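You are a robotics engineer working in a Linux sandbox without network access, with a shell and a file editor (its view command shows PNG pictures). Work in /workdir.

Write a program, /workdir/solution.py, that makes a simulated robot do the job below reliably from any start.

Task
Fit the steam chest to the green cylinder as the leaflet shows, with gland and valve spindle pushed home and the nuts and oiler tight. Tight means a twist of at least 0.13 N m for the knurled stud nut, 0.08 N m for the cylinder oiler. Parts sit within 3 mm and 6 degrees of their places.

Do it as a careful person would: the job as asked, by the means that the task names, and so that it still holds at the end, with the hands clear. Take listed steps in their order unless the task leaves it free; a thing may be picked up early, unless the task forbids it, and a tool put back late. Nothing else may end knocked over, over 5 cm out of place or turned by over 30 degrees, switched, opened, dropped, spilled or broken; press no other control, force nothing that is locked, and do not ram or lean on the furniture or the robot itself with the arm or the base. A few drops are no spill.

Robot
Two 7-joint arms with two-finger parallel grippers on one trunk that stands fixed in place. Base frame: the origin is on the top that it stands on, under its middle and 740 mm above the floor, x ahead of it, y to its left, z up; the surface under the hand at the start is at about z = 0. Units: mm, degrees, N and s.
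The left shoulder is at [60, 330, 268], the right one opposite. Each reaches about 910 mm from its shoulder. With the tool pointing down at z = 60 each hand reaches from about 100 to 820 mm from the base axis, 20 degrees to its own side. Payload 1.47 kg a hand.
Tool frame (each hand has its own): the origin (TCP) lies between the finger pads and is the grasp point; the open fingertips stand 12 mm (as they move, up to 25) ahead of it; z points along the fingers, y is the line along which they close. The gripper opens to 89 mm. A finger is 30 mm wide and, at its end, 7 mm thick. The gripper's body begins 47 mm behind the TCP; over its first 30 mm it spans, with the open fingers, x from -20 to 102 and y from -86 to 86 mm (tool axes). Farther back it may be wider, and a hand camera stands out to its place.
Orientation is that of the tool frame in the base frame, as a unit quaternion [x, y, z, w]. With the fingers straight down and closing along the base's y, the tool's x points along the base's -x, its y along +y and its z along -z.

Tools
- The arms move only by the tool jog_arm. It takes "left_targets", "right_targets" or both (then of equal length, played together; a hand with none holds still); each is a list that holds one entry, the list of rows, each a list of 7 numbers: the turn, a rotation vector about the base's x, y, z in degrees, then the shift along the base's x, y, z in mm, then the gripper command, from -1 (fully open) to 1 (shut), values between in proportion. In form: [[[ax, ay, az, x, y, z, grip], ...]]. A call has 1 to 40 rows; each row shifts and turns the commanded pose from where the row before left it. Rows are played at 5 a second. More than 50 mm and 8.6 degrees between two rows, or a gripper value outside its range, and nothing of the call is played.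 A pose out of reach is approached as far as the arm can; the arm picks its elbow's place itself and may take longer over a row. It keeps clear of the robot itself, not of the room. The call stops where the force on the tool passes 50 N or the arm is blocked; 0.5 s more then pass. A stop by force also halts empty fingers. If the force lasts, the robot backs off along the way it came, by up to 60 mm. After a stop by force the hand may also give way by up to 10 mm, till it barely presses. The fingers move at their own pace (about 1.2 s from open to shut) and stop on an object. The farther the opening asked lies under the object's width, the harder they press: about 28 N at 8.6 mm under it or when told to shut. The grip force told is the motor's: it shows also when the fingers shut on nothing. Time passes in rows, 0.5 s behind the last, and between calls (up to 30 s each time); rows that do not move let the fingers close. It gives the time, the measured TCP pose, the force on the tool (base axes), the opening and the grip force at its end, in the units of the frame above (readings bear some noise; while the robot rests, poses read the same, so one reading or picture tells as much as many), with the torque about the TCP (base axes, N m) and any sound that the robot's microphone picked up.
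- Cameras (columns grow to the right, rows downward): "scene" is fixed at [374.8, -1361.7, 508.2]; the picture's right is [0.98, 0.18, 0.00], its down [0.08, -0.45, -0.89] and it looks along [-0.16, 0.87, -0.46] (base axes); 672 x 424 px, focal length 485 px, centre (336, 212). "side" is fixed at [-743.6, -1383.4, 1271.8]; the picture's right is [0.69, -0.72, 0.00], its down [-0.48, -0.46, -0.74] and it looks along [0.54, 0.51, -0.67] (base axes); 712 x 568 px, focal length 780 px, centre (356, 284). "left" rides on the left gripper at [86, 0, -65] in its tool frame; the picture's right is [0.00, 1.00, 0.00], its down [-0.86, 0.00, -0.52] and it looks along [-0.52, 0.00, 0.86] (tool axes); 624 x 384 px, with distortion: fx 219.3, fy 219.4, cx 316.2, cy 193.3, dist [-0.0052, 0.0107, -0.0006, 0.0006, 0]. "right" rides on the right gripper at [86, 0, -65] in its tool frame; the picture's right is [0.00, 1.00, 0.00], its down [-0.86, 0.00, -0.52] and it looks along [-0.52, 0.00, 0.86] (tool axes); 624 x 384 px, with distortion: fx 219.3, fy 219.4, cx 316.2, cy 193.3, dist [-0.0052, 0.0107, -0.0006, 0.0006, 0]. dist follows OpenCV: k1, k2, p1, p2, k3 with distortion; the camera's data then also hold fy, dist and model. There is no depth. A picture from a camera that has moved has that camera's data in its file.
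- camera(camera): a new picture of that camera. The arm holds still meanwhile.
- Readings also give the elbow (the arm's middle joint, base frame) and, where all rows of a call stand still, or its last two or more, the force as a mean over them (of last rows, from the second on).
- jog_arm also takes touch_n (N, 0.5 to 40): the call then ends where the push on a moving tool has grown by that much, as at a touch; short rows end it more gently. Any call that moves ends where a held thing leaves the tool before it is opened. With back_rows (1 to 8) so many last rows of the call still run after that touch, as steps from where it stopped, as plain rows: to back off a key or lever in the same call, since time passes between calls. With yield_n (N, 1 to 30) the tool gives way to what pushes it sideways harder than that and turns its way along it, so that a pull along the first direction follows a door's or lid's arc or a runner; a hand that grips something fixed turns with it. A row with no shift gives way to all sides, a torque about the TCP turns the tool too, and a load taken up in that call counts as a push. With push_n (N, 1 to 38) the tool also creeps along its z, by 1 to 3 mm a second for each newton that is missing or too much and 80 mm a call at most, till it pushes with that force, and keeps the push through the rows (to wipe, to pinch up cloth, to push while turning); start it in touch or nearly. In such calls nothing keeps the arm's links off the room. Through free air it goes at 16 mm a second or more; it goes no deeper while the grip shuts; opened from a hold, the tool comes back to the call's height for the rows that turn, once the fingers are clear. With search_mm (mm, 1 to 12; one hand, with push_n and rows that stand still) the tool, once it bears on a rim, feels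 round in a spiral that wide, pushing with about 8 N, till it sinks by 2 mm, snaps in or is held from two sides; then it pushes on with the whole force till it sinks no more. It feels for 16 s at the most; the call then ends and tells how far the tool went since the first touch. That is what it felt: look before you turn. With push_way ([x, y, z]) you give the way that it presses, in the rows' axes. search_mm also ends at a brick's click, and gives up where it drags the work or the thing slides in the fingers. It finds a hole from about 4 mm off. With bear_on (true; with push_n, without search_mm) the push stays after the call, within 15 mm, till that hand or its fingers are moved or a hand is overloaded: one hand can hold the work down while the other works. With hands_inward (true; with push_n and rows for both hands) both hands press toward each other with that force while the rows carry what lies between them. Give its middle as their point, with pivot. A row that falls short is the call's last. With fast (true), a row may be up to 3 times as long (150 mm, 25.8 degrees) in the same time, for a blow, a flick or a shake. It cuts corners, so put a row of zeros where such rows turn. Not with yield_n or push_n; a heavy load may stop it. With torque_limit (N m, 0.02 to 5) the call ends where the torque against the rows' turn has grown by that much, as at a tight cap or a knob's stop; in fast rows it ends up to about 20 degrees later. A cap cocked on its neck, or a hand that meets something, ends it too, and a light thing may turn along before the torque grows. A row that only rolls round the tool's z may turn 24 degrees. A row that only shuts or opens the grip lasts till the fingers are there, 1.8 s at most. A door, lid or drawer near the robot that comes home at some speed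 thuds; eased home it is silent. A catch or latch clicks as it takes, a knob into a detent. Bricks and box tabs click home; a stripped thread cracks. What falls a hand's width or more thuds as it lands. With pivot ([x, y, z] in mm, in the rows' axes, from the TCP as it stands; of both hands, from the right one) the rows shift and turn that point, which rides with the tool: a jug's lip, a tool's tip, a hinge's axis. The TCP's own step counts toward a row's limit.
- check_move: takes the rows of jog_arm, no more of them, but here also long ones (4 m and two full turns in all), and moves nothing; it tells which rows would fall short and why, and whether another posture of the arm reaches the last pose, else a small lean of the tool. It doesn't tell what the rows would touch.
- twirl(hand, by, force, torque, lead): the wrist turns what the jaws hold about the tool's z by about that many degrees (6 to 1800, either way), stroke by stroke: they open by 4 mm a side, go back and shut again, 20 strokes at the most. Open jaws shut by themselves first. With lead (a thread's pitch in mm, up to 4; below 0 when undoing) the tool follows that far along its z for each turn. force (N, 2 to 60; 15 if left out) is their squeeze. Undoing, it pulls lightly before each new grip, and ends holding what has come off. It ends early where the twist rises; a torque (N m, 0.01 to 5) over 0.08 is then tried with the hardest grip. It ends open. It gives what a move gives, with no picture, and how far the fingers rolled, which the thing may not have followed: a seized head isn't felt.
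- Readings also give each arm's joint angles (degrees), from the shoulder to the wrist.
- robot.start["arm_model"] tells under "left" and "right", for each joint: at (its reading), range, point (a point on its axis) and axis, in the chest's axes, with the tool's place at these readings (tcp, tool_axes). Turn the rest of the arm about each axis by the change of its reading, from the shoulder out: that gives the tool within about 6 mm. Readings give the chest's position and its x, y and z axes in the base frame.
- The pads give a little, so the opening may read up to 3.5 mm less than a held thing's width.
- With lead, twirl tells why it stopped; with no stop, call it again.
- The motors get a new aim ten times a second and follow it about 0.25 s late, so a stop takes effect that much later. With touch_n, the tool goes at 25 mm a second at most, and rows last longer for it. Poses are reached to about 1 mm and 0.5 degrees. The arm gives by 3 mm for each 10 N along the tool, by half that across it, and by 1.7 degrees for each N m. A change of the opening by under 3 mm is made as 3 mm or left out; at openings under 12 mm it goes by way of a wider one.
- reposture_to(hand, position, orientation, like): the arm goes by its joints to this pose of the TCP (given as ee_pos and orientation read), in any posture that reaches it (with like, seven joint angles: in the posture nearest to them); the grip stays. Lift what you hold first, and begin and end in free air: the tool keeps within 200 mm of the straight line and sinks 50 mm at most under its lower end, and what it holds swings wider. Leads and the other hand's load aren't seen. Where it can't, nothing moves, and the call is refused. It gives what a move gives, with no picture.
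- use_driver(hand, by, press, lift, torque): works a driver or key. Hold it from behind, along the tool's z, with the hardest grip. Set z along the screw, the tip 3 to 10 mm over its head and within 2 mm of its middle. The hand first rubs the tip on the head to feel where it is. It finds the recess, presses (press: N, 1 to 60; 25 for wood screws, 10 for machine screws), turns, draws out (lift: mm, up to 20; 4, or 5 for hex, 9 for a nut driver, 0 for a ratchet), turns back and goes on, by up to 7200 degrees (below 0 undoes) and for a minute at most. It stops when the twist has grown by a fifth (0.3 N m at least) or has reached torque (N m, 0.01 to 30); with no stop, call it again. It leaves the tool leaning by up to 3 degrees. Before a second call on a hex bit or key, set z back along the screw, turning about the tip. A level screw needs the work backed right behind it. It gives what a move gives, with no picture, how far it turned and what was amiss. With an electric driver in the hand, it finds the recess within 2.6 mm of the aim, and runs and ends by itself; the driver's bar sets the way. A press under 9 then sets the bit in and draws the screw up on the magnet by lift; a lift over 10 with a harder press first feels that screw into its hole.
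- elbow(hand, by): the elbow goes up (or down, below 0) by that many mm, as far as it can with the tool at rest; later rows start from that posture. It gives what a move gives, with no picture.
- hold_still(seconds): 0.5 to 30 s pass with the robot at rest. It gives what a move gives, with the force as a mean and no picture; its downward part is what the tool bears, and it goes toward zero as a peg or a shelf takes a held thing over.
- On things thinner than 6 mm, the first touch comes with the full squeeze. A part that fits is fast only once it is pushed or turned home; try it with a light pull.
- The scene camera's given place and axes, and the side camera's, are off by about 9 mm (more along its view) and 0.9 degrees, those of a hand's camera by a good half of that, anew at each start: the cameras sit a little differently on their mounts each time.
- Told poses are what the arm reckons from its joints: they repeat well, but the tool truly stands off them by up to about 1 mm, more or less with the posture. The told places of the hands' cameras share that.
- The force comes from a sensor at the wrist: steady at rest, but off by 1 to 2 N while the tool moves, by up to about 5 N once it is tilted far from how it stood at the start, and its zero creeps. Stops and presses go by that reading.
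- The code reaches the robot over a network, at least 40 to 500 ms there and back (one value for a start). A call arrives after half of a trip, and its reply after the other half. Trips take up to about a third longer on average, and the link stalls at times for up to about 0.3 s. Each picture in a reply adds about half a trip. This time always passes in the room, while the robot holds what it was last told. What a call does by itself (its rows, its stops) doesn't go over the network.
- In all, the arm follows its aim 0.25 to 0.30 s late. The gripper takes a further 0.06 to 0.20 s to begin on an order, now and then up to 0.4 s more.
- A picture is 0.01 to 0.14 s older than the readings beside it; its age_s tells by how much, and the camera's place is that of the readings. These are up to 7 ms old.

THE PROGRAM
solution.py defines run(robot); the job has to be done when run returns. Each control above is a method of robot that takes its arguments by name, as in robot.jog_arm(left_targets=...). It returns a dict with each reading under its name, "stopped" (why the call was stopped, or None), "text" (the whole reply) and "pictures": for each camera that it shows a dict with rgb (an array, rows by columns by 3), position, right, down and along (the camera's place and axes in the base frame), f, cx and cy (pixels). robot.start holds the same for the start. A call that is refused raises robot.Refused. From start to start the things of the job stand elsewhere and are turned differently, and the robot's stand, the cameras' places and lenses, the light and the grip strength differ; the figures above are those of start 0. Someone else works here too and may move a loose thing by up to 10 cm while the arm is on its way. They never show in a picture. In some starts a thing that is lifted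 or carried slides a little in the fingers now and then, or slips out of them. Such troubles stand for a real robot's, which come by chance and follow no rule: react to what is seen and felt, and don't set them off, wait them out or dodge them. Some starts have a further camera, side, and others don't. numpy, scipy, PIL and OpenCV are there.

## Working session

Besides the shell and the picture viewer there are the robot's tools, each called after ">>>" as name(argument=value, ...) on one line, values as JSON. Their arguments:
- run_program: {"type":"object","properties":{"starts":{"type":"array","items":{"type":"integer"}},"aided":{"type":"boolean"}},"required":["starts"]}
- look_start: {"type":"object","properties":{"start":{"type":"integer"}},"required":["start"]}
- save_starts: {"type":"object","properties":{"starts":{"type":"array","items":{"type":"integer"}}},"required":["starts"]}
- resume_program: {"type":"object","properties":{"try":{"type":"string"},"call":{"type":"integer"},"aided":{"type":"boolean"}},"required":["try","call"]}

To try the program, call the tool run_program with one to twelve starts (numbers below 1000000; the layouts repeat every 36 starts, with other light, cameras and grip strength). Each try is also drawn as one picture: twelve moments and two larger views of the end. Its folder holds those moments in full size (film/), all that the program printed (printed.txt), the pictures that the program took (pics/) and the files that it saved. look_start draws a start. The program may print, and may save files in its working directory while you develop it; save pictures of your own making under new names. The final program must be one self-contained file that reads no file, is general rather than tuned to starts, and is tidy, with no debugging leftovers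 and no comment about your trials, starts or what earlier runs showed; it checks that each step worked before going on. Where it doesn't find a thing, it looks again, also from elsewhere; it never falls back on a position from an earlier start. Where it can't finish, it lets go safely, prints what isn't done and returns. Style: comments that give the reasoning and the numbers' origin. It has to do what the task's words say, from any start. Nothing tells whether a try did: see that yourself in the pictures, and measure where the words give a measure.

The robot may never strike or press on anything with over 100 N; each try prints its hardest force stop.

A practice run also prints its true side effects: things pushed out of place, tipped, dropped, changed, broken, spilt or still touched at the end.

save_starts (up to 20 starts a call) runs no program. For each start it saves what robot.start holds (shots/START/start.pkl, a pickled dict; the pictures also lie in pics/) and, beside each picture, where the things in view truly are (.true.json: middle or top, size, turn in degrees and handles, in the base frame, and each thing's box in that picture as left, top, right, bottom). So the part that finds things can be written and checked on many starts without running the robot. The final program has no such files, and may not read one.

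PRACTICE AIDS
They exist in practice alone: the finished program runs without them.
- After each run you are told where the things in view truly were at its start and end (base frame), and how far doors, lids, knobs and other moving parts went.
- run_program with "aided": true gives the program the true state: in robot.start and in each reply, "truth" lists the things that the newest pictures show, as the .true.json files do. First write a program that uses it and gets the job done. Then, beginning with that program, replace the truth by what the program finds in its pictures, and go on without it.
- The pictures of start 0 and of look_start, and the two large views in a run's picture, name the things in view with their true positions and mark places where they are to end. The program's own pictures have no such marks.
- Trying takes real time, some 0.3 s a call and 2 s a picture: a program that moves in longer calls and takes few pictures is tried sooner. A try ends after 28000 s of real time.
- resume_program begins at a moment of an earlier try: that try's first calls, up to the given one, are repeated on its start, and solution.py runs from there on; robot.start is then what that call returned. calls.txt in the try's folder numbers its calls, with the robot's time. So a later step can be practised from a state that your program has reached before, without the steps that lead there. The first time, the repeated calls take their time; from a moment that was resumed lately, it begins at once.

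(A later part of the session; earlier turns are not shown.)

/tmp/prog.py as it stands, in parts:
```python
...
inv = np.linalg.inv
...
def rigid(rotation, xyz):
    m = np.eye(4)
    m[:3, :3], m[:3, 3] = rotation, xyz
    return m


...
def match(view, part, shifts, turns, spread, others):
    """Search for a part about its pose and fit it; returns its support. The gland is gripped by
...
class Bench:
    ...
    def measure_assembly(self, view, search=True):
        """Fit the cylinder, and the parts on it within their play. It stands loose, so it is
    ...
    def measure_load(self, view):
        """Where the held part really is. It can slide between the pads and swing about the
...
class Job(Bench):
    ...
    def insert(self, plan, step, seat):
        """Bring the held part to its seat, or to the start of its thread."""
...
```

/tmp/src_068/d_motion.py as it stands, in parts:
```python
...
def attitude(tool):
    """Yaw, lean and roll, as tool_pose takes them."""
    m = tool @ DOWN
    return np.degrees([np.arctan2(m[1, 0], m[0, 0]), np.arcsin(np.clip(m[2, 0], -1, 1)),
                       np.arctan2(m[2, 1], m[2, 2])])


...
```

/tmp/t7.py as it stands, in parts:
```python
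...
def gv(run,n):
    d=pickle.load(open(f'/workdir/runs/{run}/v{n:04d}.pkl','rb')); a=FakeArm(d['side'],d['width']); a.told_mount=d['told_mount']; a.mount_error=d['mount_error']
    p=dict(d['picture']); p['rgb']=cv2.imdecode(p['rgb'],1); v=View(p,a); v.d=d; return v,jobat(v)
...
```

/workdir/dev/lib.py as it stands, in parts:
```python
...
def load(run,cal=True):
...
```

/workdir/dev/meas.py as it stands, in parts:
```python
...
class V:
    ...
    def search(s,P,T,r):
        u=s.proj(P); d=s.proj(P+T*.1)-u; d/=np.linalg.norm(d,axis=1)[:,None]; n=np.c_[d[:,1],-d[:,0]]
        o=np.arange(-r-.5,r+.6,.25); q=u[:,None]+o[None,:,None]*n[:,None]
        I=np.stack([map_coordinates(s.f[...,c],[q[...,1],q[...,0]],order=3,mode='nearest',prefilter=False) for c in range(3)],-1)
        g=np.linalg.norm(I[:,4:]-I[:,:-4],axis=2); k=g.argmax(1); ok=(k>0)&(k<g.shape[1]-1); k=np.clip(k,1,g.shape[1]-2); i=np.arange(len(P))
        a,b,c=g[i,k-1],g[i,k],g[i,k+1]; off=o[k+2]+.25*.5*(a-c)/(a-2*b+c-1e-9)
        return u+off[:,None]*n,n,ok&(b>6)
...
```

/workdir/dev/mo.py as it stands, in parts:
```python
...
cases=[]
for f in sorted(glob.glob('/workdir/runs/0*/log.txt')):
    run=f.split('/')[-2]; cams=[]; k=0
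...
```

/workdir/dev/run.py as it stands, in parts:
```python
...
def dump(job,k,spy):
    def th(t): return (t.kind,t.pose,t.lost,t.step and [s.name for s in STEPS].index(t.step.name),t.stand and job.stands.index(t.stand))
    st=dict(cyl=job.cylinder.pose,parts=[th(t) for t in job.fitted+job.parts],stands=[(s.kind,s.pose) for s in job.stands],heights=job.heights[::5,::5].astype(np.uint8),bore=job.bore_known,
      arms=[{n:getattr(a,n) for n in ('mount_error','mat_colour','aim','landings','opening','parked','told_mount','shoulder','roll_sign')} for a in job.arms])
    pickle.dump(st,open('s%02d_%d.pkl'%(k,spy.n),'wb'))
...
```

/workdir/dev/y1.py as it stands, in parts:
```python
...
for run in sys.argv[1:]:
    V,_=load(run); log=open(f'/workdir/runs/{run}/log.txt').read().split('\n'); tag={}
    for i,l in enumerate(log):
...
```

View /workdir/dev/m.png

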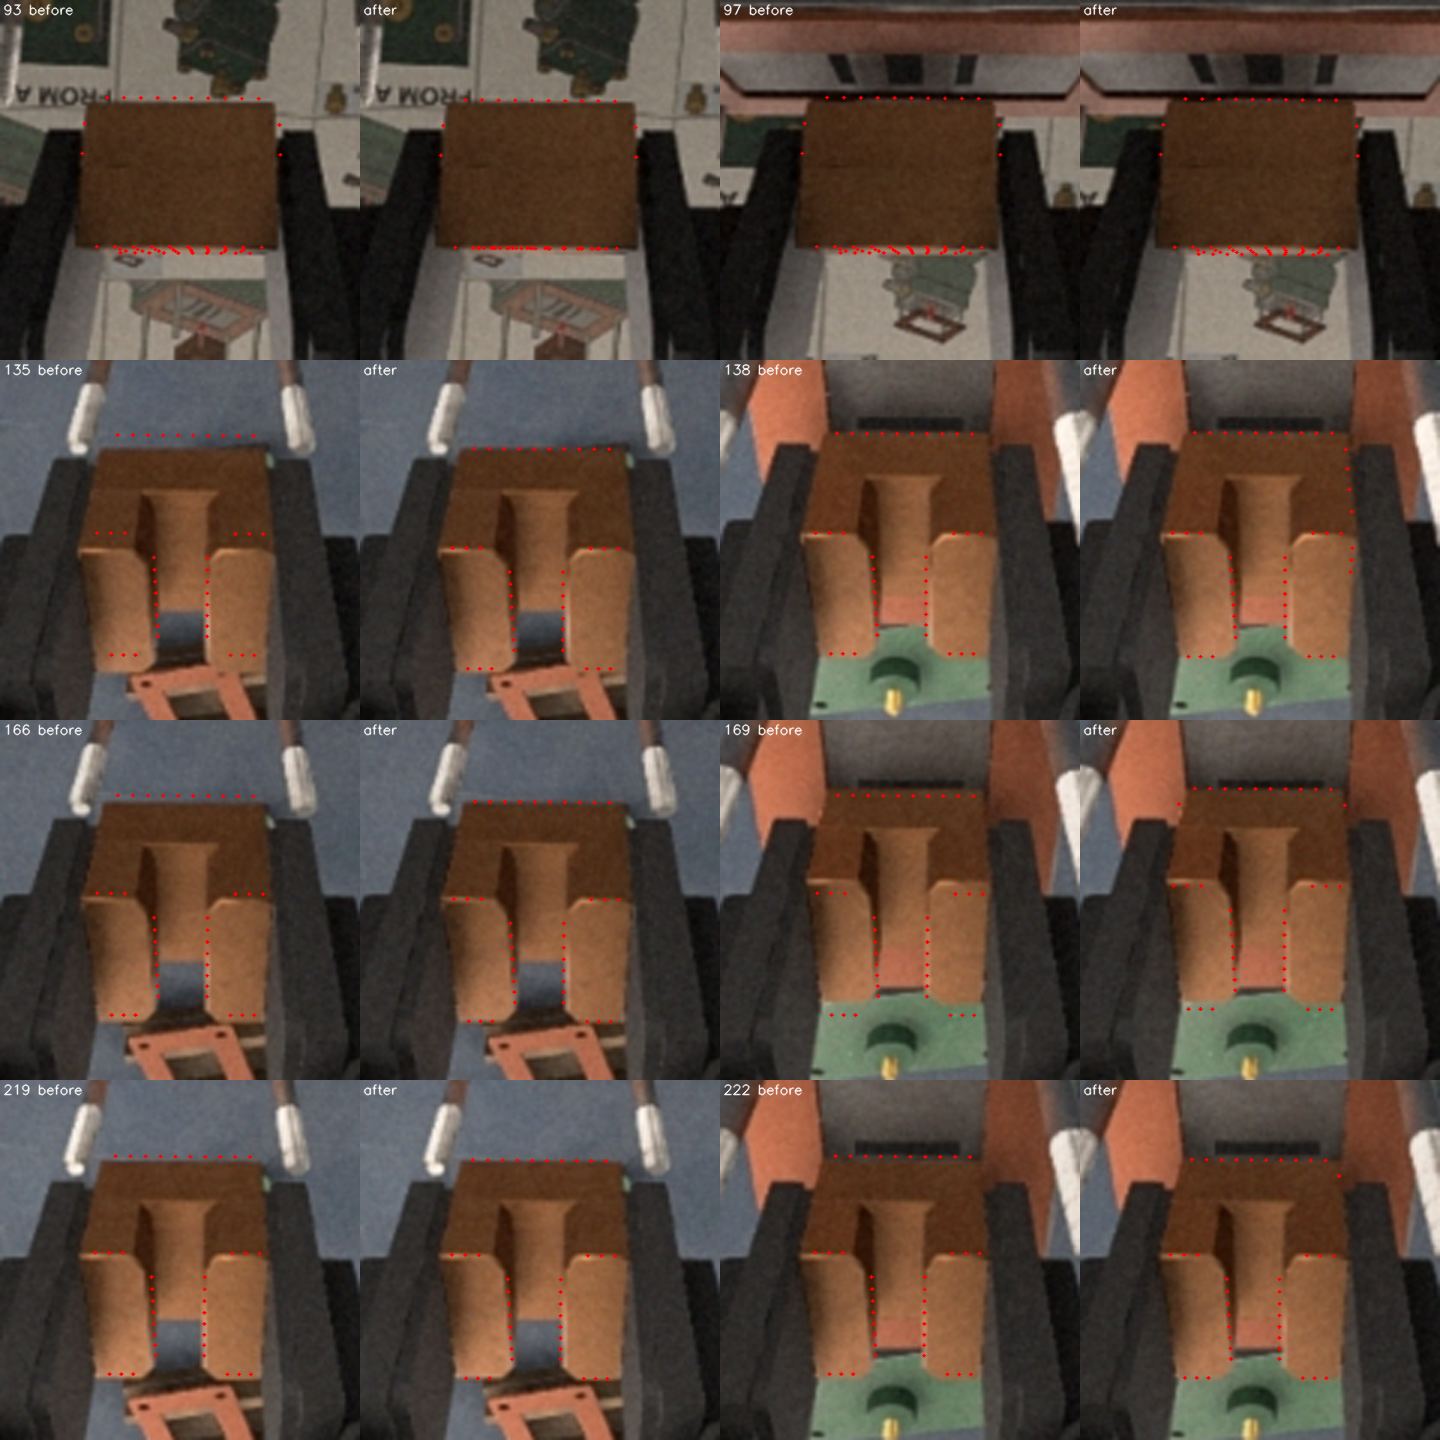

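```bash
cd /workdir && cat > /tmp/h4.py <<'EOF'
import sys,re; sys.path.insert(0,'/tmp'); sys.path.insert(0,'/workdir/dev')
import lib
from t7 import *
import warnings; warnings.simplefilter('ignore')
lib.note=lambda *a:None
from multiprocessing import Pool
def one(run):
    out=[]; L=open(f'runs/{run}/log.txt').read().split('\n')
    for i,l in enumerate(L):
        if '# slide valve' not in l or any('# slide valve' in x for x in L[max(0,i-1-4):i]) : continue
        cam=[x for x in L[:i] if re.match(r'\d+ camera',x)][-1]; n=int(cam.split()[0])
        if i-L.index(cam)>10: continue
        rest=L[i:i+40]; k=[m for m,x in enumerate(rest) if '# seated valve' in x]
        if not k: continue
        seated=np.array(re.search(r'\[(.*?)\]',rest[k[0]])[1].split(),float)
        J=[x for x in L[i-3:i+k[0]] if 'jog_a' in x]; W=[float(re.search(r' w (\S+)',x)[1]) for x in J]
        m=[q for q,w in enumerate(W) if w>W[0]+3]
        if not m or m[0]==0: continue
        x=J[m[0]-1]; t=np.array(re.search(r'\} ?\[(.*?)\]|\d  \[(.*?)\]',x).group(1) or re.search(r'\d  \[(.*?)\]',x)[1]) if 0 else np.array(re.findall(r'\[([^\]]*)\] e',x)[0].split(),float)
        e=np.array(re.findall(r' e \[([^\]]*)\]',x)[0].split(),float)
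        try: v,j=gv(run,n)
        except Exception as ex: continue
        s=v.arm.holding
        if not s or s.kind!='valve': continue
        held=v.arm.in_hand; j.measure_load(v); meas=inv(v.tool)@s.pose; used=v.arm.in_hand; j.measure_assembly(v,search=False)
        tool=rigid(v.tool[:3,:3],t[:3]); C=inv(j.cylinder.pose)
        a,b,c=[(C@tool@h)[:3,3]-78*Z for h in (held,meas,used)]
        out.append((run,n,v.arm.side,abs(held[1,1])>.9,attitude(v.tool)[1],a,b,c,seated,C[:3,:3]@e))
    return out
runs=[os.path.basename(r) for r in sorted(glob.glob('runs/0[4-6]*')) if os.path.exists(r+'/log.txt')]
with Pool(8) as p: R=sum(p.map(one,runs),[])
pickle.dump(R,open('/tmp/h4.pkl','wb'))
for r in R: print(r[0],r[1],r[2][0],'Y' if r[3] else 'X',round(r[4]),'held',r[5][:2].round(1),'meas',r[6][:2].round(1),'seated',r[8].round(1),'e',r[9][:2].round(1))
EOF
nproc; python /tmp/h4.py 2>&1 | grep -v "#" | tail -90; sed -n '/    def true_up/,/    def /p;/    def relax/,/    def /p;/    def grip/,/    def /p' src/d_motion.py
```

```text
2
045_start0 120 r Y 0 held [-3.9  2.7] meas [-2.5  1.7] seated [-0.8  1.8  0.1] e [0.4 1. ]
045_start0 147 r Y 0 held [-2.4  0.8] meas [-2.4 -0.1] seated [-0.6  0.4 -0.1] e [ 0.7 -0.6]
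045_start12 86 r Y 0 held [-1.7 -0.2] meas [ 0.2 -0.1] seated [-1.  -0.5  0. ] e [ 0.2 -0. ]
045_start12 588 r Y 0 held [0.2 0.6] meas [0.2 0.7] seated [ 0.  -0.4 -0. ] e [-0.   0.2]
045_start13 81 l Y -20 held [-0.2  0.4] meas [0.3 0.3] seated [-0.9 -0.6 -0. ] e [0.6 0.7]
045_start14 86 l Y 0 held [ 1.1 -1. ] meas [ 0.8 -0.5] seated [ 1.4  0.1 -0. ] e [-0.2 -0.3]
045_start14 113 l X 0 held [-1.5 -0.9] meas [-0.6  0.3] seated [-1.6  1.1  0. ] e [0.4 0.2]
045_start14 137 l X 0 held [-0.1  0.9] meas [-0.7 -0.5] seated [-0.   0.5 -0.1] e [0.3 0.5]
045_start15 91 r Y 10 held [2.1 0.5] meas [1.1 0.3] seated [ 2.   1.1 -0.1] e [0.3 0.2]
045_start15 115 r X 0 held [-1.  -0.2] meas [-1.3 -1. ] seated [-1.  0. -0.] e [-0.   0.4]
045_start20 113 r X 0 held [2.  0.8] meas [1.7 1.5] seated [ 1.2  0.8 -0.1] e [-0.4 -0. ]
045_start3 91 r X 0 held [-0.9 -2.6] meas [-0.6 -2.4] seated [-1. -1.  0.] e [-0.7 -0.6]
045_start3 123 r Y 0 held [-2.8  0. ] meas [-2.   0.5] seated [-2.6  1.   0.1] e [-0.6  0.1]
045_start3 152 r Y 0 held [-1.2 -0.5] meas [0.3 0.1] seated [-1.2  0.8  0. ] e [-0.   0.4]
045_start3 232 r Y 0 held [ 2.9 -0. ] meas [1.8 0.2] seated [ 3.   1.1 -0. ] e [0.2 0.4]
045_start3 259 r Y 0 held [-2.3 -1.9] meas [-2.  -1.4] seated [-3.2 -0.6  0. ] e [ 0.4 -0.2]
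045_start3 287 r Y 0 held [1.9 0.3] meas [0.7 0.5] seated [1.6 1.2 0.1] e [-0.6  0.5]
045_start3 314 r Y 0 held [-3.4 -1.7] meas [-1.9 -1.1] seated [-3.6 -0.4  0. ] e [0.1 0.2]
045_start3 341 r Y 0 held [ 1.7 -1.4] meas [ 0.6 -1.1] seated [ 1.3  0.1 -0. ] e [-0.2  0.3]
045_start3 370 r Y 0 held [-1.2 -1.3] meas [-1.3 -0.8] seated [-2.5  0.2  0.1] e [-0.4  0.6]
045_start3 397 r Y 0 held [ 0.8 -1.7] meas [ 2.  -1.2] seated [ 0.1 -0.3  0. ] e [-0.3 -0.3]
045_start41 86 l Y 10 held [ 1.9 -0.3] meas [1.  0.3] seated [ 1.8  1.  -0. ] e [-0.2 -0.1]
045_start41 112 l X 0 held [-0.8 -1.5] meas [-1.1 -0.7] seated [-1.   1.3 -0. ] e [0.5 0.1]
045_start44 88 r X 0 held [2.1 1.8] meas [1.2 2. ] seated [ 1.   0.1 -0.1] e [-0.3 -0.4]
045_start5 109 l Y 0 held [-0.3  0.7] meas [-0.4  0. ] seated [-0.5  1.2 -0.1] e [-0.3  0.1]
045_start5 133 l X 0 held [0.2 0.1] meas [ 0.5 -0.6] seated [-0.6  0.2 -0.2] e [0.3 0.1]
045_start8 89 r X 0 held [ 1.  -1.2] meas [0.6 0.8] seated [ 1.5  0.2 -0.1] e [ 0.1 -0.9]
045_start8 116 r X 0 held [-1.9  0.6] meas [-2.2  1. ] seated [-1.1 -0.2 -0. ] e [-0.5 -0.3]
050_start3 96 r X -1 held [-0.4  1. ] meas [-0.1  1.3] seated [0.1 1.8 0. ] e [ 0.2 -0.5]
050_start3 135 r Y -1 held [-0.9  0.7] meas [0.2 0.5] seated [1.6 1.2 0.1] e [0.5 0.2]
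050_start9 94 l Y -1 held [-0.2  0.1] meas [0.6 0.3] seated [ 0.3  0.4 -0. ] e [ 0.1 -0.2]
051_start10 144 r Y 0 held [-0.2 -0. ] meas [-0.1 -0. ] seated [0.5 0.3 0.2] e [-0.2  0.3]
051_start19 180 l Y -1 held [-0.2  0.5] meas [ 0.3 -0.5] seated [0.4 1.5 0.2] e [ 1.3 -1.5]
051_start19 223 r Y -1 held [-1.6  3.1] meas [-1.9  3. ] seated [-2.1  1.5  0.2] e [0. 0.]
051_start19 262 r Y 1 held [ 0.3 -0. ] meas [0.2 0.1] seated [ 2.2 -0.1  0.2] e [ 0.2 -0.7]
051_start19 302 r Y 1 held [0.3 1.5] meas [0.1 1.4] seated [2.2 1.2 0.1] e [0.6 0.3]
051_start27 164 r X 47 held [-0.5 -0.3] meas [-0.2 -0.1] seated [0.1 1.1 0.1] e [ 0.6 -0.2]
051_start4 169 r X 47 held [ 0.9 -2.3] meas [ 0.9 -0.6] seated [-0.6 -2.   0.2] e [ 0.8 -0.3]
052_start10 98 r Y 0 held [-0.1  0.4] meas [ 1.2 -0. ] seated [0.6 1.6 0.2] e [-0.6  0.2]
053_start11 87 l Y -1 held [-0.4  0.8] meas [-0.5  0.9] seated [-2.4 -0.8  0.1] e [0.2 0.5]
053_start11 133 r Y 0 held [ 0.3 -0.3] meas [-1.2  0.2] seated [0.3 0.6 0.2] e [-0.  -0.5]
053_start16 90 l Y 0 held [ 0.1 -0.1] meas [0.8 1. ] seated [ 0.9 -0.7  0.2] e [-0.1  0.3]
053_start21 88 l Y 0 held [-0.6  0.4] meas [-1.2  1.7] seated [-0.3  0.7  0.2] e [-0.7 -0.1]
053_start22 98 r Y 0 held [ 0.1 -0.1] meas [ 1.4 -0.4] seated [-0.2 -0.8  0.2] e [-0.1  0. ]
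059_start1010 93 r Y 0 held [-0.2 -0.1] meas [ 0.  -0.1] seated [0.6 0.4 0.1] e [-0.4 -0.2]
059_start1030 98 r Y 0 held [ 0.2 -0.6] meas [ 0.4 -1.3] seated [ 0.5 -0.2  0.2] e [ 0.3 -0.3]
059_start1033 95 r Y -20 held [0.1 0.2] meas [0.7 0.5] seated [0.2 0.8 0.2] e [-0.3  0.2]
059_start1043 91 l Y 10 held [0.5 0.6] meas [1.7 0.9] seated [1.1 0.1 0.2] e [-0.1 -0. ]
060_start1081 117 l Y 25 held [ 0.1 -0.2] meas [-1.9  0.2] seated [-1.2 -0.5  0.1] e [-0.6 -0.4]
060_start1083 94 r Y 0 held [ 0.1 -0. ] meas [0.3 1. ] seated [-0.2  0.2  0.2] e [ 0.2 -0.2]
060_start1085 95 l Y 20 held [0.1 0.1] meas [-0.6  1.3] seated [-1.5  0.7  0.2] e [0.8 0.5]
060_start1088 98 l Y 0 held [-0.2  0.6] meas [0.2 0.9] seated [0.4 1.2 0.2] e [-0.7 -0.1]
060_start1088 147 l Y 0 held [0.1 0.1] meas [-0.   0.4] seated [0.5 0.8 0.2] e [-0.5 -0.2]
060_start1092 96 r Y 0 held [-0.2  0.1] meas [-0.3  0.9] seated [0.4 0.2 0.2] e [-0.4  0.3]
060_start1094 86 l Y 0 held [0.2 0.7] meas [1.6 1.7] seated [1.4 0.2 0.2] e [-0.2  0.3]
060_start1097 122 r Y 0 held [-0.4 -0.3] meas [-2.3  0.7] seated [-2.  -1.   0.2] e [-0.3 -0.2]
060_start1112 92 l X 36 held [0.5 0. ] meas [ 0.4 -1.5] seated [ 0.1 -1.4  0.1] e [0.4 0.4]
060_start1112 129 l Y 0 held [-0.1  0.2] meas [2.1 0. ] seated [-0.  -0.8  0.2] e [-0.2  0.1]
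062_start1116 107 r Y 0 held [ 0.3 -0.3] meas [-0.9  0.6] seated [-0.4 -0.5  0.2] e [ 0.6 -0.4]
062_start1120 98 r X 36 held [0.1 0.1] meas [0.6 0.8] seated [-0.5 -0.   0.2] e [ 0.3 -0. ]
062_start1122 89 l Y 0 held [-0.3  0.2] meas [-0.7 -0.6] seated [-1.4  0.   0.2] e [-0.8  0.2]
062_start1123 99 l Y 25 held [-0.7  0.6] meas [-1.5  1.4] seated [-1.5  0.4  0.1] e [0.1 0.3]
062_start1125 94 l Y 0 held [-0.4 -0.4] meas [-0.8 -0.1] seated [0.8 0.7 0.2] e [-0.6 -0.7]
062_start1126 94 r Y 0 held [0.3 0.1] meas [-0.1 -0.1] seated [-1.8 -0.2  0.2] e [0.4 0.1]
062_start1127 88 l Y 0 held [-0.4 -0. ] meas [-1.9  0. ] seated [-1.8  1.   0.2] e [-0.5 -0. ]
062_start1129 89 l Y -10 held [ 0.2 -0.2] meas [ 0.4 -0.4] seated [ 0.3 -0.2  0.1] e [-0.2 -0.3]
062_start1131 96 r X 30 held [-0.3  0.3] meas [-0.2  1.7] seated [0.4 0.3 0.2] e [-0.1 -0.1]
062_start1132 90 l Y 0 held [-0.2 -0. ] meas [ 1.6 -0.6] seated [ 0.7 -0.4  0.2] e [-0.1  0.1]
062_start1134 109 l Y 0 held [0.4 0. ] meas [1.7 1. ] seated [3.2 0.  0.2] e [0.  0.2]
062_start1134 149 l Y 0 held [-0.2  0.1] meas [-1.6  0.9] seated [-0.1  0.4  0.2] e [-0.4  0.2]
062_start1135 86 l Y -1 held [ 0.1 -0.1] meas [0.2 0.1] seated [-0.4  0.8  0.2] e [ 0.3 -0.1]
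062_start1135 218 r Y 0 held [ 0.2 -0.3] meas [-0.8  0.8] seated [-0.3 -0.3  0.1] e [ 0.7 -0.9]
068_start1152 106 r Y 0 held [-0.5 -0.6] meas [ 0.  -0.9] seated [-0.1 -0.1  0.2] e [-0.7 -0.7]
068_start1164 94 r Y 0 held [0.  0.2] meas [-0.4  0.5] seated [-0.4  0.2  0.1] e [-0.1  0.3]
068_start1167 94 r X 30 held [0.1 0.4] meas [0.2 1.1] seated [-0.2 -1.3  0.2] e [0.2 1. ]
068_start1172 87 l Y 10 held [-0.5  0.4] meas [-0.6  0.1] seated [-1.1  0.4  0.1] e [-0.6  0.6]
068_start1173 117 r Y 0 held [0.2 0.4] meas [0.7 1.2] seated [1.2 1.4 0.1] e [0.8 0. ]
068_start1173 158 r Y 0 held [-0.6  0.1] meas [-1.3 -0.7] seated [-0.6  0.8  0.2] e [-0.2 -0.7]
068_start1175 129 l Y 20 held [ 0.2 -0.2] meas [ 0.5 -0.3] seated [ 2.  -1.1  0.1] e [ 0.1 -0.3]
068_start1175 162 l Y 0 held [ 0.1 -0.3] meas [ 0.3 -0.2] seated [-0.7 -1.3  0.1] e [-0.2 -0.2]
068_start1175 197 l Y 0 held [0.3 0.3] meas [1.9 0.5] seated [ 0.2 -0.5  0.1] e [-0.4  0.2]
068_start1176 100 r Y 0 held [ 0.  -0.3] meas [-1.6  0.5] seated [-0.9 -0.7  0.2] e [-0.3 -0.7]
068_start1178 92 l Y 0 held [-0.5  0.3] meas [-2.   0.9] seated [-1.8  0.5  0.1] e [-0.5 -0.2]
068_start1179 174 r Y 0 held [-0.3 -0.2] meas [0.2 0.4] seated [-0.9 -0.8  0.1] e [-0.2 -0.3]
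068_start1180 92 l Y 0 held [ 0.1 -0.2] meas [1.3 0.5] seated [ 0.4 -1.1  0.2] e [-0.2 -0.2]
068_start1181 125 l Y 0 held [0.  0.2] meas [-2.   0.3] seated [-1.3  1.   0.1] e [0.  0.2]
068_start1184 97 l X 36 held [-0.2 -0.3] meas [0.2 0.4] seated [0.2 3.2 0.1] e [-0.4 -1.1]
068_start1184 138 l Y 0 held [ 0.1 -0.1] meas [1.3 0.1] seated [ 3.  -0.1  0.2] e [ 0.2 -0.3]
068_start1184 169 l Y 0 held [-0.1  0.1] meas [1.3 0.6] seated [-0.3  1.4  0.2] e [ 0.1 -0.5]
068_start1184 222 l Y 0 held [-0.   0.5] meas [-0.9  1.3] seated [0.8 1.6 0.1] e [-0.4 -0.2]
    def true_up(self, goal):
        """The arm stops up to 1 mm off its aim; take that out, as far as the readings show it."""
        for _ in range(3):
            shift = (goal - self.tool)[:3, 3] * (1, 1, 0)
            if norm(shift) > 0.35:
                self.shift(np.clip(0.8 * shift, -1, 1), touching=True)

    def press(self, poses, newtons, way, **options):
    def relax(self, zero, way, turning=True):
        """Follow what has pushed the tool across a way, or twisted it, since the wrench read
        zero. The arm gives by 1.5 to 3 mm for 10 N, and by 1.7 degrees for each N m."""
        force, torque = self.wrench - zero
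        force, torque = force - (force @ way) * way, (torque @ way) * way * turning
        if norm(force) > 1 or norm(torque) > 0.08:
            self.move(moved(self.aim, np.clip(0.2 * force, -2, 2), 1.7 * torque), touching=True)

    def grip(self, opening):
    def grip(self, opening):
        self.opening = float(np.clip(opening, 0, FULL_OPENING))
        self.move(self.aim, touching=True)

    def twirl(self, degrees, twist, pitch):
```

```bash
cd /workdir && cat > /tmp/h5.py <<'EOF'
import pickle,numpy as np
np.set_printoptions(precision=2,suppress=True)
R=[r for r in pickle.load(open('/tmp/h4.pkl','rb')) if r[0]>='052']
for Y in (True,False):
  Q=[r for r in R if r[3]==Y]; print('Y' if Y else 'X',len(Q))
  for ax in (0,1):
    h=np.array([r[5][ax] for r in Q]); m=np.array([r[6][ax] for r in Q]); s=np.array([r[8][ax] for r in Q])
    A=np.c_[m-h,np.ones(len(h))]; c=np.linalg.lstsq(A,s-h,rcond=None)[0]
    print(' axis',ax,'rms seated',s.std().round(2),'mean',s.mean().round(2),'s-h',np.sqrt(((s-h)**2).mean()).round(2),'s-m',np.sqrt(((s-m)**2).mean()).round(2),'coef',c,'res',(s-h-A@c).std().round(2),[np.sqrt(((s-h-w*(m-h))**2).mean()).round(2) for w in (.3,.5,.7)])
EOF
python /tmp/h5.py; awk '/===== 2/{f=1} f' runs/068_start1184/log.txt | grep -v "check" | cut -c1-200 | sed -n 100,190p | grep -v "assembly" | sed -n '1,22p;48,70p'
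```

```text
Y 47
 axis 0 rms seated 1.18 mean -0.09 s-h 1.08 s-m 1.01 coef [ 0.56 -0.02] res 0.89 [np.float64(0.93), np.float64(0.89), np.float64(0.9)]
 axis 1 rms seated 0.77 mean 0.13 s-h 0.7 s-m 0.93 coef [-0.01  0.07] res 0.7 [np.float64(0.72), np.float64(0.76), np.float64(0.81)]
X 5
 axis 0 rms seated 0.31 mean -0.02 s-h 0.46 s-m 0.59 coef [-0.36  0.01] res 0.45 [np.float64(0.49), np.float64(0.51), np.float64(0.54)]
 axis 1 rms seated 1.68 mean 0.14 s-h 1.85 s-m 1.78 coef [ 0.71 -0.24] res 1.72 [np.float64(1.76), np.float64(1.74), np.float64(1.73)]
167 347s jog_a l 3  [296.8  12.4 168.3  90.2  -0.2   0. ] e [-0.4 -0.9  0.2] F [0.1, 0.1, -1.4] T [-0.02, 0.02, 0.0] w 28.4 J7 -30.4 el 564  
168 350s jog_a l 11 {'touch_n': 5} [297.1  13.3 116.8  90.2  -0.2   0. ] e [-0.1 -0.   0.6] F [0.2, 0.0, -1.2] T [0.01, 0.03, 0.01] w 28.4 J7 -33.5 el 564  
169 camera left
170 352s jog_a l 1  [297.2  13.  117.1  90.2  -0.2   0. ] e [ 0.2 -0.4  0.8] F [0.2, -0.1, -1.2] T [0.02, 0.04, 0.0] w 28.4 J7 -33.5 el 564  
171 354s jog_a l 1 {'touch_n': 5} [297.   13.  116.5  89.7   0.1  -0.6] e [-0.  -0.4  0.3] F [-0.1, 0.2, -1.3] T [-0.03, -0.01, 0.01] w 28.4 J7 -33.3 el 564  
172 355s jog_a l 1  [297.1  13.  116.7  89.7   0.   -0.5] e [ 0.1 -0.7  0.4] F [-0.1, 0.2, -1.3] T [-0.02, -0.01, 0.01] w 28.4 J7 -33.3 el 564  
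173 356s jog_a l 1  [296.4  13.8 115.9  89.7   0.1  -0.6] e [-0.6 -0.2 -0.4] F [-0.1, 0.1, -1.4] T [-0.01, -0.01, 0.01] w 28.4 J7 -33.3 el 564  
174 357s jog_a l 1  [298.   13.3 116.7  89.7   0.   -0.5] e [ 0.5 -0.4  0.4] F [0.0, 0.1, -1.6] T [0.0, 0.01, 0.0] w 28.4 J7 -33.5 el 564  
175 359s jog_a l 9 {'touch_n': 3} [298.1  12.9 113.4  89.7  -0.1  -0.6] e [ 0.6 -0.8  7.6] F [0.1, -0.3, 0.2] T [0.0, 0.01, 0.01] w 28.4 J7 -33.7 el 564 stopped in row 5 (left hand): the force on the 
   # slide valve 5.2 [ 0.1  -0.4   1.8   0.    0.    0.01]
176 365s jog_a l 24 {'push_n': 3, 'push_way': [0.0, -0.0, -1.0]} [297.4  13.6 111.7  90.1   0.1  -0.2] e [-0.7  0.7 -1.7] F [-0.7, 0.0, 3.0] T [-0.04, 0.09, 0.0] w 28.4 J7 -33.9 el 563  
177 367s jog_a l 6 {'touch_n': 3} [297.5  13.7 111.7  90.1   0.2  -0.2] e [-0.6  0.8  7.2] F [0.0, 0.2, 1.2] T [-0.05, 0.02, 0.01] w 28.4 J7 -33.8 el 563 stopped in row 3 (left hand): the force on the
   # slide valve 3.5 [ 0.    0.1   2.8  -0.05  0.01  0.01]
178 372s jog_a l 24 {'push_n': 3, 'push_way': [0.0, -0.0, -1.0]} [297.7  13.6 111.6  90.   -0.2  -0.1] e [ 0.2 -0.1 -0.1] F [-1.6, -0.9, 2.3] T [-0.06, 0.0, -0.03] w 28.4 J7 -34.3 el 564  
179 374s jog_a l 1  [297.7  13.7 111.7  90.1  -0.2  -0.2] e [0.5 0.2 0.1] F [-0.4, 0.0, 0.5] T [-0.04, 0.0, 0.0] w 28.4 J7 -34.1 el 564  
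180 375s jog_a l 5 {'touch_n': 3} [297.6  13.7 111.7  90.1  -0.2  -0.2] e [0.4 0.2 5.6] F [-0.1, -0.2, 0.1] T [-0.02, -0.01, 0.01] w 28.4 J7 -34.1 el 564 stopped in row 2 (left hand): the force on the
   # slide valve 3.5 [-0.1  -0.3   1.7  -0.02 -0.02  0.01]
181 381s jog_a l 24 {'push_n': 3, 'push_way': [0.0, -0.0, -1.0]} [297.4  13.3 111.7  90.2   0.2  -0.2] e [-0.2 -0.4 -0. ] F [-1.3, 0.3, 4.0] T [-0.06, 0.12, -0.03] w 28.4 J7 -33.9 el 563  
182 382s jog_a l 1  [297.6  13.3 111.7  89.6   0.1  -0.2] e [ 0.3 -0.4  0. ] F [-0.5, 0.6, 3.6] T [-0.09, 0.06, 0.0] w 28.4 J7 -34.5 el 563  
183 384s jog_a l 5 {'touch_n': 3} [297.5  13.4 111.7  89.6   0.2  -0.2] e [ 0.2 -0.3  5.5] F [-0.5, 0.1, 1.0] T [-0.08, -0.05, -0.01] w 28.4 J7 -34.4 el 563 stopped in row 3 (left hand): the force on 
   # slide valve 3.5 [-0.5   0.    2.6  -0.08 -0.06 -0.01]
184 385s jog_a l 1  [296.5  13.2 111.7  89.7   0.2  -0.2] e [-0.6 -0.2  0. ] F [0.5, 0.3, 0.1] T [-0.03, 0.0, 0.01] w 28.4 J7 -34.2 el 563  
209 418s jog_a l 12  [298.8  14.4 163.2  90.   -0.2   0. ] e [ 0.5  0.4 -0.7] F [-0.1, 0.3, 0.2] T [-0.04, -0.01, 0.0] w 42.0 J7 -31.5 el 564  
210 camera left
212 423s jog_a l 1  [298.5  13.9 163.7  89.4  -0.2  -0.5] e [ 0.1 -0.3 -0.2] F [0.1, 0.3, 0.2] T [-0.03, 0.02, 0.01] w 42.0 J7 -31.5 el 564  
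   # grasp valve (array([0., 1., 0.]), 28)  [298.56  14.19 108.92  89.4    0.    -0.13] 0.0
213 427s jog_a l 14 {'touch_n': 6} [298.7  14.2 109.   89.4  -0.2  -0.1] e [0.1 0.  0.1] F [-0.1, 0.0, 0.4] T [0.01, -0.02, 0.01] w 42.0 J7 -35.5 el 563  
214 429s jog_a l 1  [297.5  13.8 109.1  89.4  -0.2  -0. ] e [-1.1 -0.4  0.2] F [-2.7, -0.2, 1.0] T [-0.01, 0.04, 0.04] w 28.4 J7 -35.5 el 563  
215 430s jog_a l 2  [299.   14.4 115.   89.4  -0.2  -0.1] e [0.4 0.2 0.1] F [0.0, 0.1, -1.2] T [-0.01, 0.01, 0.0] w 28.4 J7 -35.1 el 564  
216 432s jog_a l 4  [298.5  13.9 141.7  89.4  -0.2  -0.1] e [-0.  -0.3  0.8] F [0.1, 0.1, -1.3] T [0.0, 0.02, 0.0] w 28.4 J7 -33.3 el 564  
218 434s jog_a l 3  [296.7  58.9 169.4  89.8  -0.2  -0. ] e [-0.6  0.1  0.3] F [0.1, 0.3, -1.3] T [-0.04, 0.01, 0.02] w 28.4 J7 -30.5 el 558  
219 camera left
220 437s jog_a l 3  [297.1  12.6 169.2  89.8  -0.2  -0. ] e [-0.1 -0.7  0.1] F [-0.1, 0.2, -1.3] T [-0.02, -0.02, 0.01] w 28.4 J7 -31.0 el 564  
221 440s jog_a l 11 {'touch_n': 5} [297.2  13.  117.3  89.8  -0.2  -0. ] e [ 0.  -0.3  0.3] F [0.2, 0.1, -1.5] T [-0.01, 0.03, 0.01] w 28.4 J7 -34.0 el 564  
222 camera left
223 442s jog_a l 1  [297.3  12.9 117.5  89.8  -0.2  -0. ] e [ 0.1 -0.1  0.4] F [0.4, 0.2, -1.1] T [-0.02, 0.06, 0.02] w 28.4 J7 -34.0 el 564  
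224 443s jog_a l 1 {'touch_n': 5} [297.2  12.9 117.5  89.8  -0.2  -0. ] e [ 0.  -0.1  0.4] F [0.1, 0.1, -1.5] T [-0.01, 0.02, 0.01] w 28.4 J7 -34.0 el 564  
225 446s jog_a l 9 {'touch_n': 3} [297.3  12.5 109.3  89.8  -0.2  -0. ] e [ 0.1 -0.5  2.5] F [0.2, -0.1, 0.3] T [-0.01, 0.03, 0.02] w 28.4 J7 -34.8 el 563 stopped in row 9 (left hand): the force on th
   # slide valve 0.2 [ 0.1  -0.2   1.8   0.    0.01  0.01]
226 448s jog_a l 1  [296.8  13.2 109.2  89.8  -0.2  -0. ] e [-0.4  0.3 -0.1] F [0.2, -0.2, 0.4] T [-0.05, 0.05, 0.02] w 28.4 J7 -34.8 el 563  
227 449s jog_a l 1  [296.8  13.3 109.2  89.8  -0.2  -0. ] e [-0.7  0.5 -0.1] F [0.2, -0.1, 0.4] T [-0.05, 0.08, 0.01] w 28.4 J7 -34.8 el 563  
228 450s jog_a l 1  [297.6  13.  109.2  89.8  -0.2  -0. ] e [-0.2  0.4 -0.1] F [-1.3, 0.7, 0.9] T [-0.06, 0.05, 0.02] w 28.4 J7 -34.9 el 563  
229 452s jog_a l 1  [297.6  13.  109.1  89.8  -0.2  -0. ] e [-0.2  0.4 -0.2] F [0.1, 0.1, 0.1] T [0.0, 0.03, 0.01] w 40.0 J7 -34.9 el 563  
230 453s jog_a l 3  [297.5  12.8 119.2  89.8  -0.2  -0. ] e [-0.3  0.2 -0.1] F [0.3, 0.2, 0.2] T [-0.04, 0.05, 0.01] w 40.0 J7 -34.1 el 564  
231 455s jog_a l 3  [298.1  13.4 154.2  89.8  -0.2  -0. ] e [ 0.3  0.8 -0.1] F [0.1, 0.3, 0.0] T [-0.04, 0.01, 0.0] w 40.0 J7 -32.1 el 564  
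```

```bash
cd /workdir && grep -B9 -A3 "SETBACK" runs/068_start1181/log.txt | grep -v " check " | cut -c1-260
```

```text
55 113s jog_a l 14 {'touch_n': 6} [230.  303.7  39.1 -64.  -20.1   0. ] e [-0.2 -0.6  0.3] F [0.3, -0.2, 0.0] T [0.03, 0.07, 0.01] w 28.1 J7 137.4 el 546  ['head pan, tilt: [0.5, 65.3]']
56 114s jog_a l 1  [230.1 303.6  39.1 -63.6 -20.1   0.1] e [-0.  -0.6  0.3] F [0.5, 0.1, -0.2] T [0.0, 0.07, 0.02] w 13.9 J7 137.7 el 546  ['head pan, tilt: [0.5, 65.3]']
57 115s jog_a l 2  [230.3 303.8  45.1 -63.6 -20.    0.2] e [ 0.2 -0.4  0.3] F [0.6, 0.0, -1.2] T [0.04, 0.11, 0.02] w 13.9 J7 136.8 el 543  ['head pan, tilt: [0.5, 65.3]']
58 117s jog_a l 4  [230.2 304.   71.  -63.5 -20.1   0.1] e [ 0.1 -0.2  0.2] F [0.3, 0.2, -0.8] T [-0.01, 0.06, 0.01] w 13.9 J7 134.2 el 528  ['head pan, tilt: [0.5, 65.3]']
60 124s jog_a l 32  [295.9  85.2 157.4  90.6 -19.9  -0.1] e [-0.6 -0.2  0.3] F [0.5, -0.1, -0.4] T [0.05, 0.06, -0.02] w 13.9 J7 -42.6 el 531  ['head pan, tilt: [0.5, 65.3]']
61 camera left
   # assembly [296.81  15.82  -0.38 -89.72   0.02  -0.01] 0.81 311
62 126s jog_a l 4  [284.2  50.4 158.9  90.6 -19.7  -0.1] e [ 9.3 28.4  1.7] F [0.3, -0.2, -0.6] T [0.04, 0.04, -0.01] w 13.9 J7 -38.9 el 542 stopped in row 4 (left hand): the force on the tool passed its limit at 50 N (the readings are from  ['head pan, tilt: 
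   # SETBACK the hand met something
===== 1 the first gasket cpu 34 real 243
63 128s jog_a l 7 {'touch_n': 9} [284.2  50.6 179.   90.6 -19.7  -0.1] e [0.  0.2 0.1] F [0.4, 0.0, -1.1] T [-0.02, 0.07, -0.02] w 13.9 J7 -37.6 el 537  ['head pan, tilt: [0.5, 65.3]']
64 130s jog_a l 7 {'touch_n': 9} [284.7  50.6 199.6  90.6 -19.7  -0.1] e [0.5 0.2 0.7] F [0.0, -0.4, -0.8] T [0.06, -0.01, 0.0] w 13.9 J7 -36.8 el 533  ['head pan, tilt: [0.5, 65.3]']
--
   # slide cover 44.3 [ 0.1   0.1   0.7   0.07  0.01 -0.01]
317 587s jog_a l 24 {'push_n': 3, 'push_way': [0.0, 0.0, -1.0]} [296.5  40.8 178.7  90.8 -10.   -0. ] e [ 0.3 -0.3  0. ] F [-0.1, 0.8, 0.3] T [0.11, -0.08, 0.01] w 58.1 J7 -53.0 el 560  ['head pan, tilt: [0.5, 65.3]']
318 588s jog_a l 39 {'touch_n': 3} [296.2  40.9 178.7  90.8 -10.1   0.1] e [-0.  -0.2 46.3] F [-0.5, 0.2, -1.6] T [0.02, -0.04, 0.01] w 58.1 J7 -53.2 el 560 stopped in row 3 (left hand): the force on the tool changed by as much as was asked; the commanded p ['
   # slide cover 44.5 [-0.3   0.2   1.5   0.09 -0.01  0.  ]
319 590s jog_a l 7 {'touch_n': 9} [296.5  40.6 178.7  90.8 -10.2   0.1] e [-0.  -0.8 18.5] F [-0.4, -0.1, -1.9] T [-0.07, -0.01, 0.01] w 58.1 J7 -53.3 el 560 stopped in row 4 (left hand): the force on the tool changed by as much as was asked; the commanded p [
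320 591s jog_a l 7 {'touch_n': 9} [297.1  40.1 178.4  90.9  -9.7   0.1] e [ 0.6 -1.3 18.2] F [-0.7, 0.2, -2.0] T [-0.07, -0.05, 0.01] w 58.1 J7 -52.8 el 560 stopped in row 4 (left hand): the force on the tool changed by as much as was asked; the commanded p ['
321 592s jog_a l 1  [297.1  40.1 178.5  90.9  -9.7   0.1] e [0.  0.  0.1] F [-0.3, -0.1, 0.6] T [0.04, -0.04, 0.0] w 69.6 J7 -52.8 el 560  ['head pan, tilt: [0.5, 65.3]']
322 594s jog_a l 3  [296.6  40.3 188.3  90.9  -9.8   0.2] e [-0.5  0.2 -0.1] F [0.2, -0.2, 0.2] T [0.04, 0.02, -0.01] w 69.6 J7 -52.5 el 559  ['head pan, tilt: [0.5, 65.3]']
323 595s jog_a l 3  [296.4  41.  223.7  90.9  -9.7   0.1] e [-0.8  0.9  0.3] F [0.0, 0.1, 0.0] T [0.0, 0.0, 0.0] w 69.6 J7 -51.7 el 556  ['head pan, tilt: [0.5, 65.3]']
   # SETBACK the cover is jammed
===== 7 the cover cpu 73 real 873
325 598s jog_a l 8  [264.6  -8.8 213.   34.7  -0.1   0. ] e [-0.1  0.  -0.2] F [-0.1, -0.1, 0.4] T [0.02, -0.02, -0.01] w 88.8 J7 -90.0 el 565  ['head pan, tilt: [0.5, 65.3]']
```

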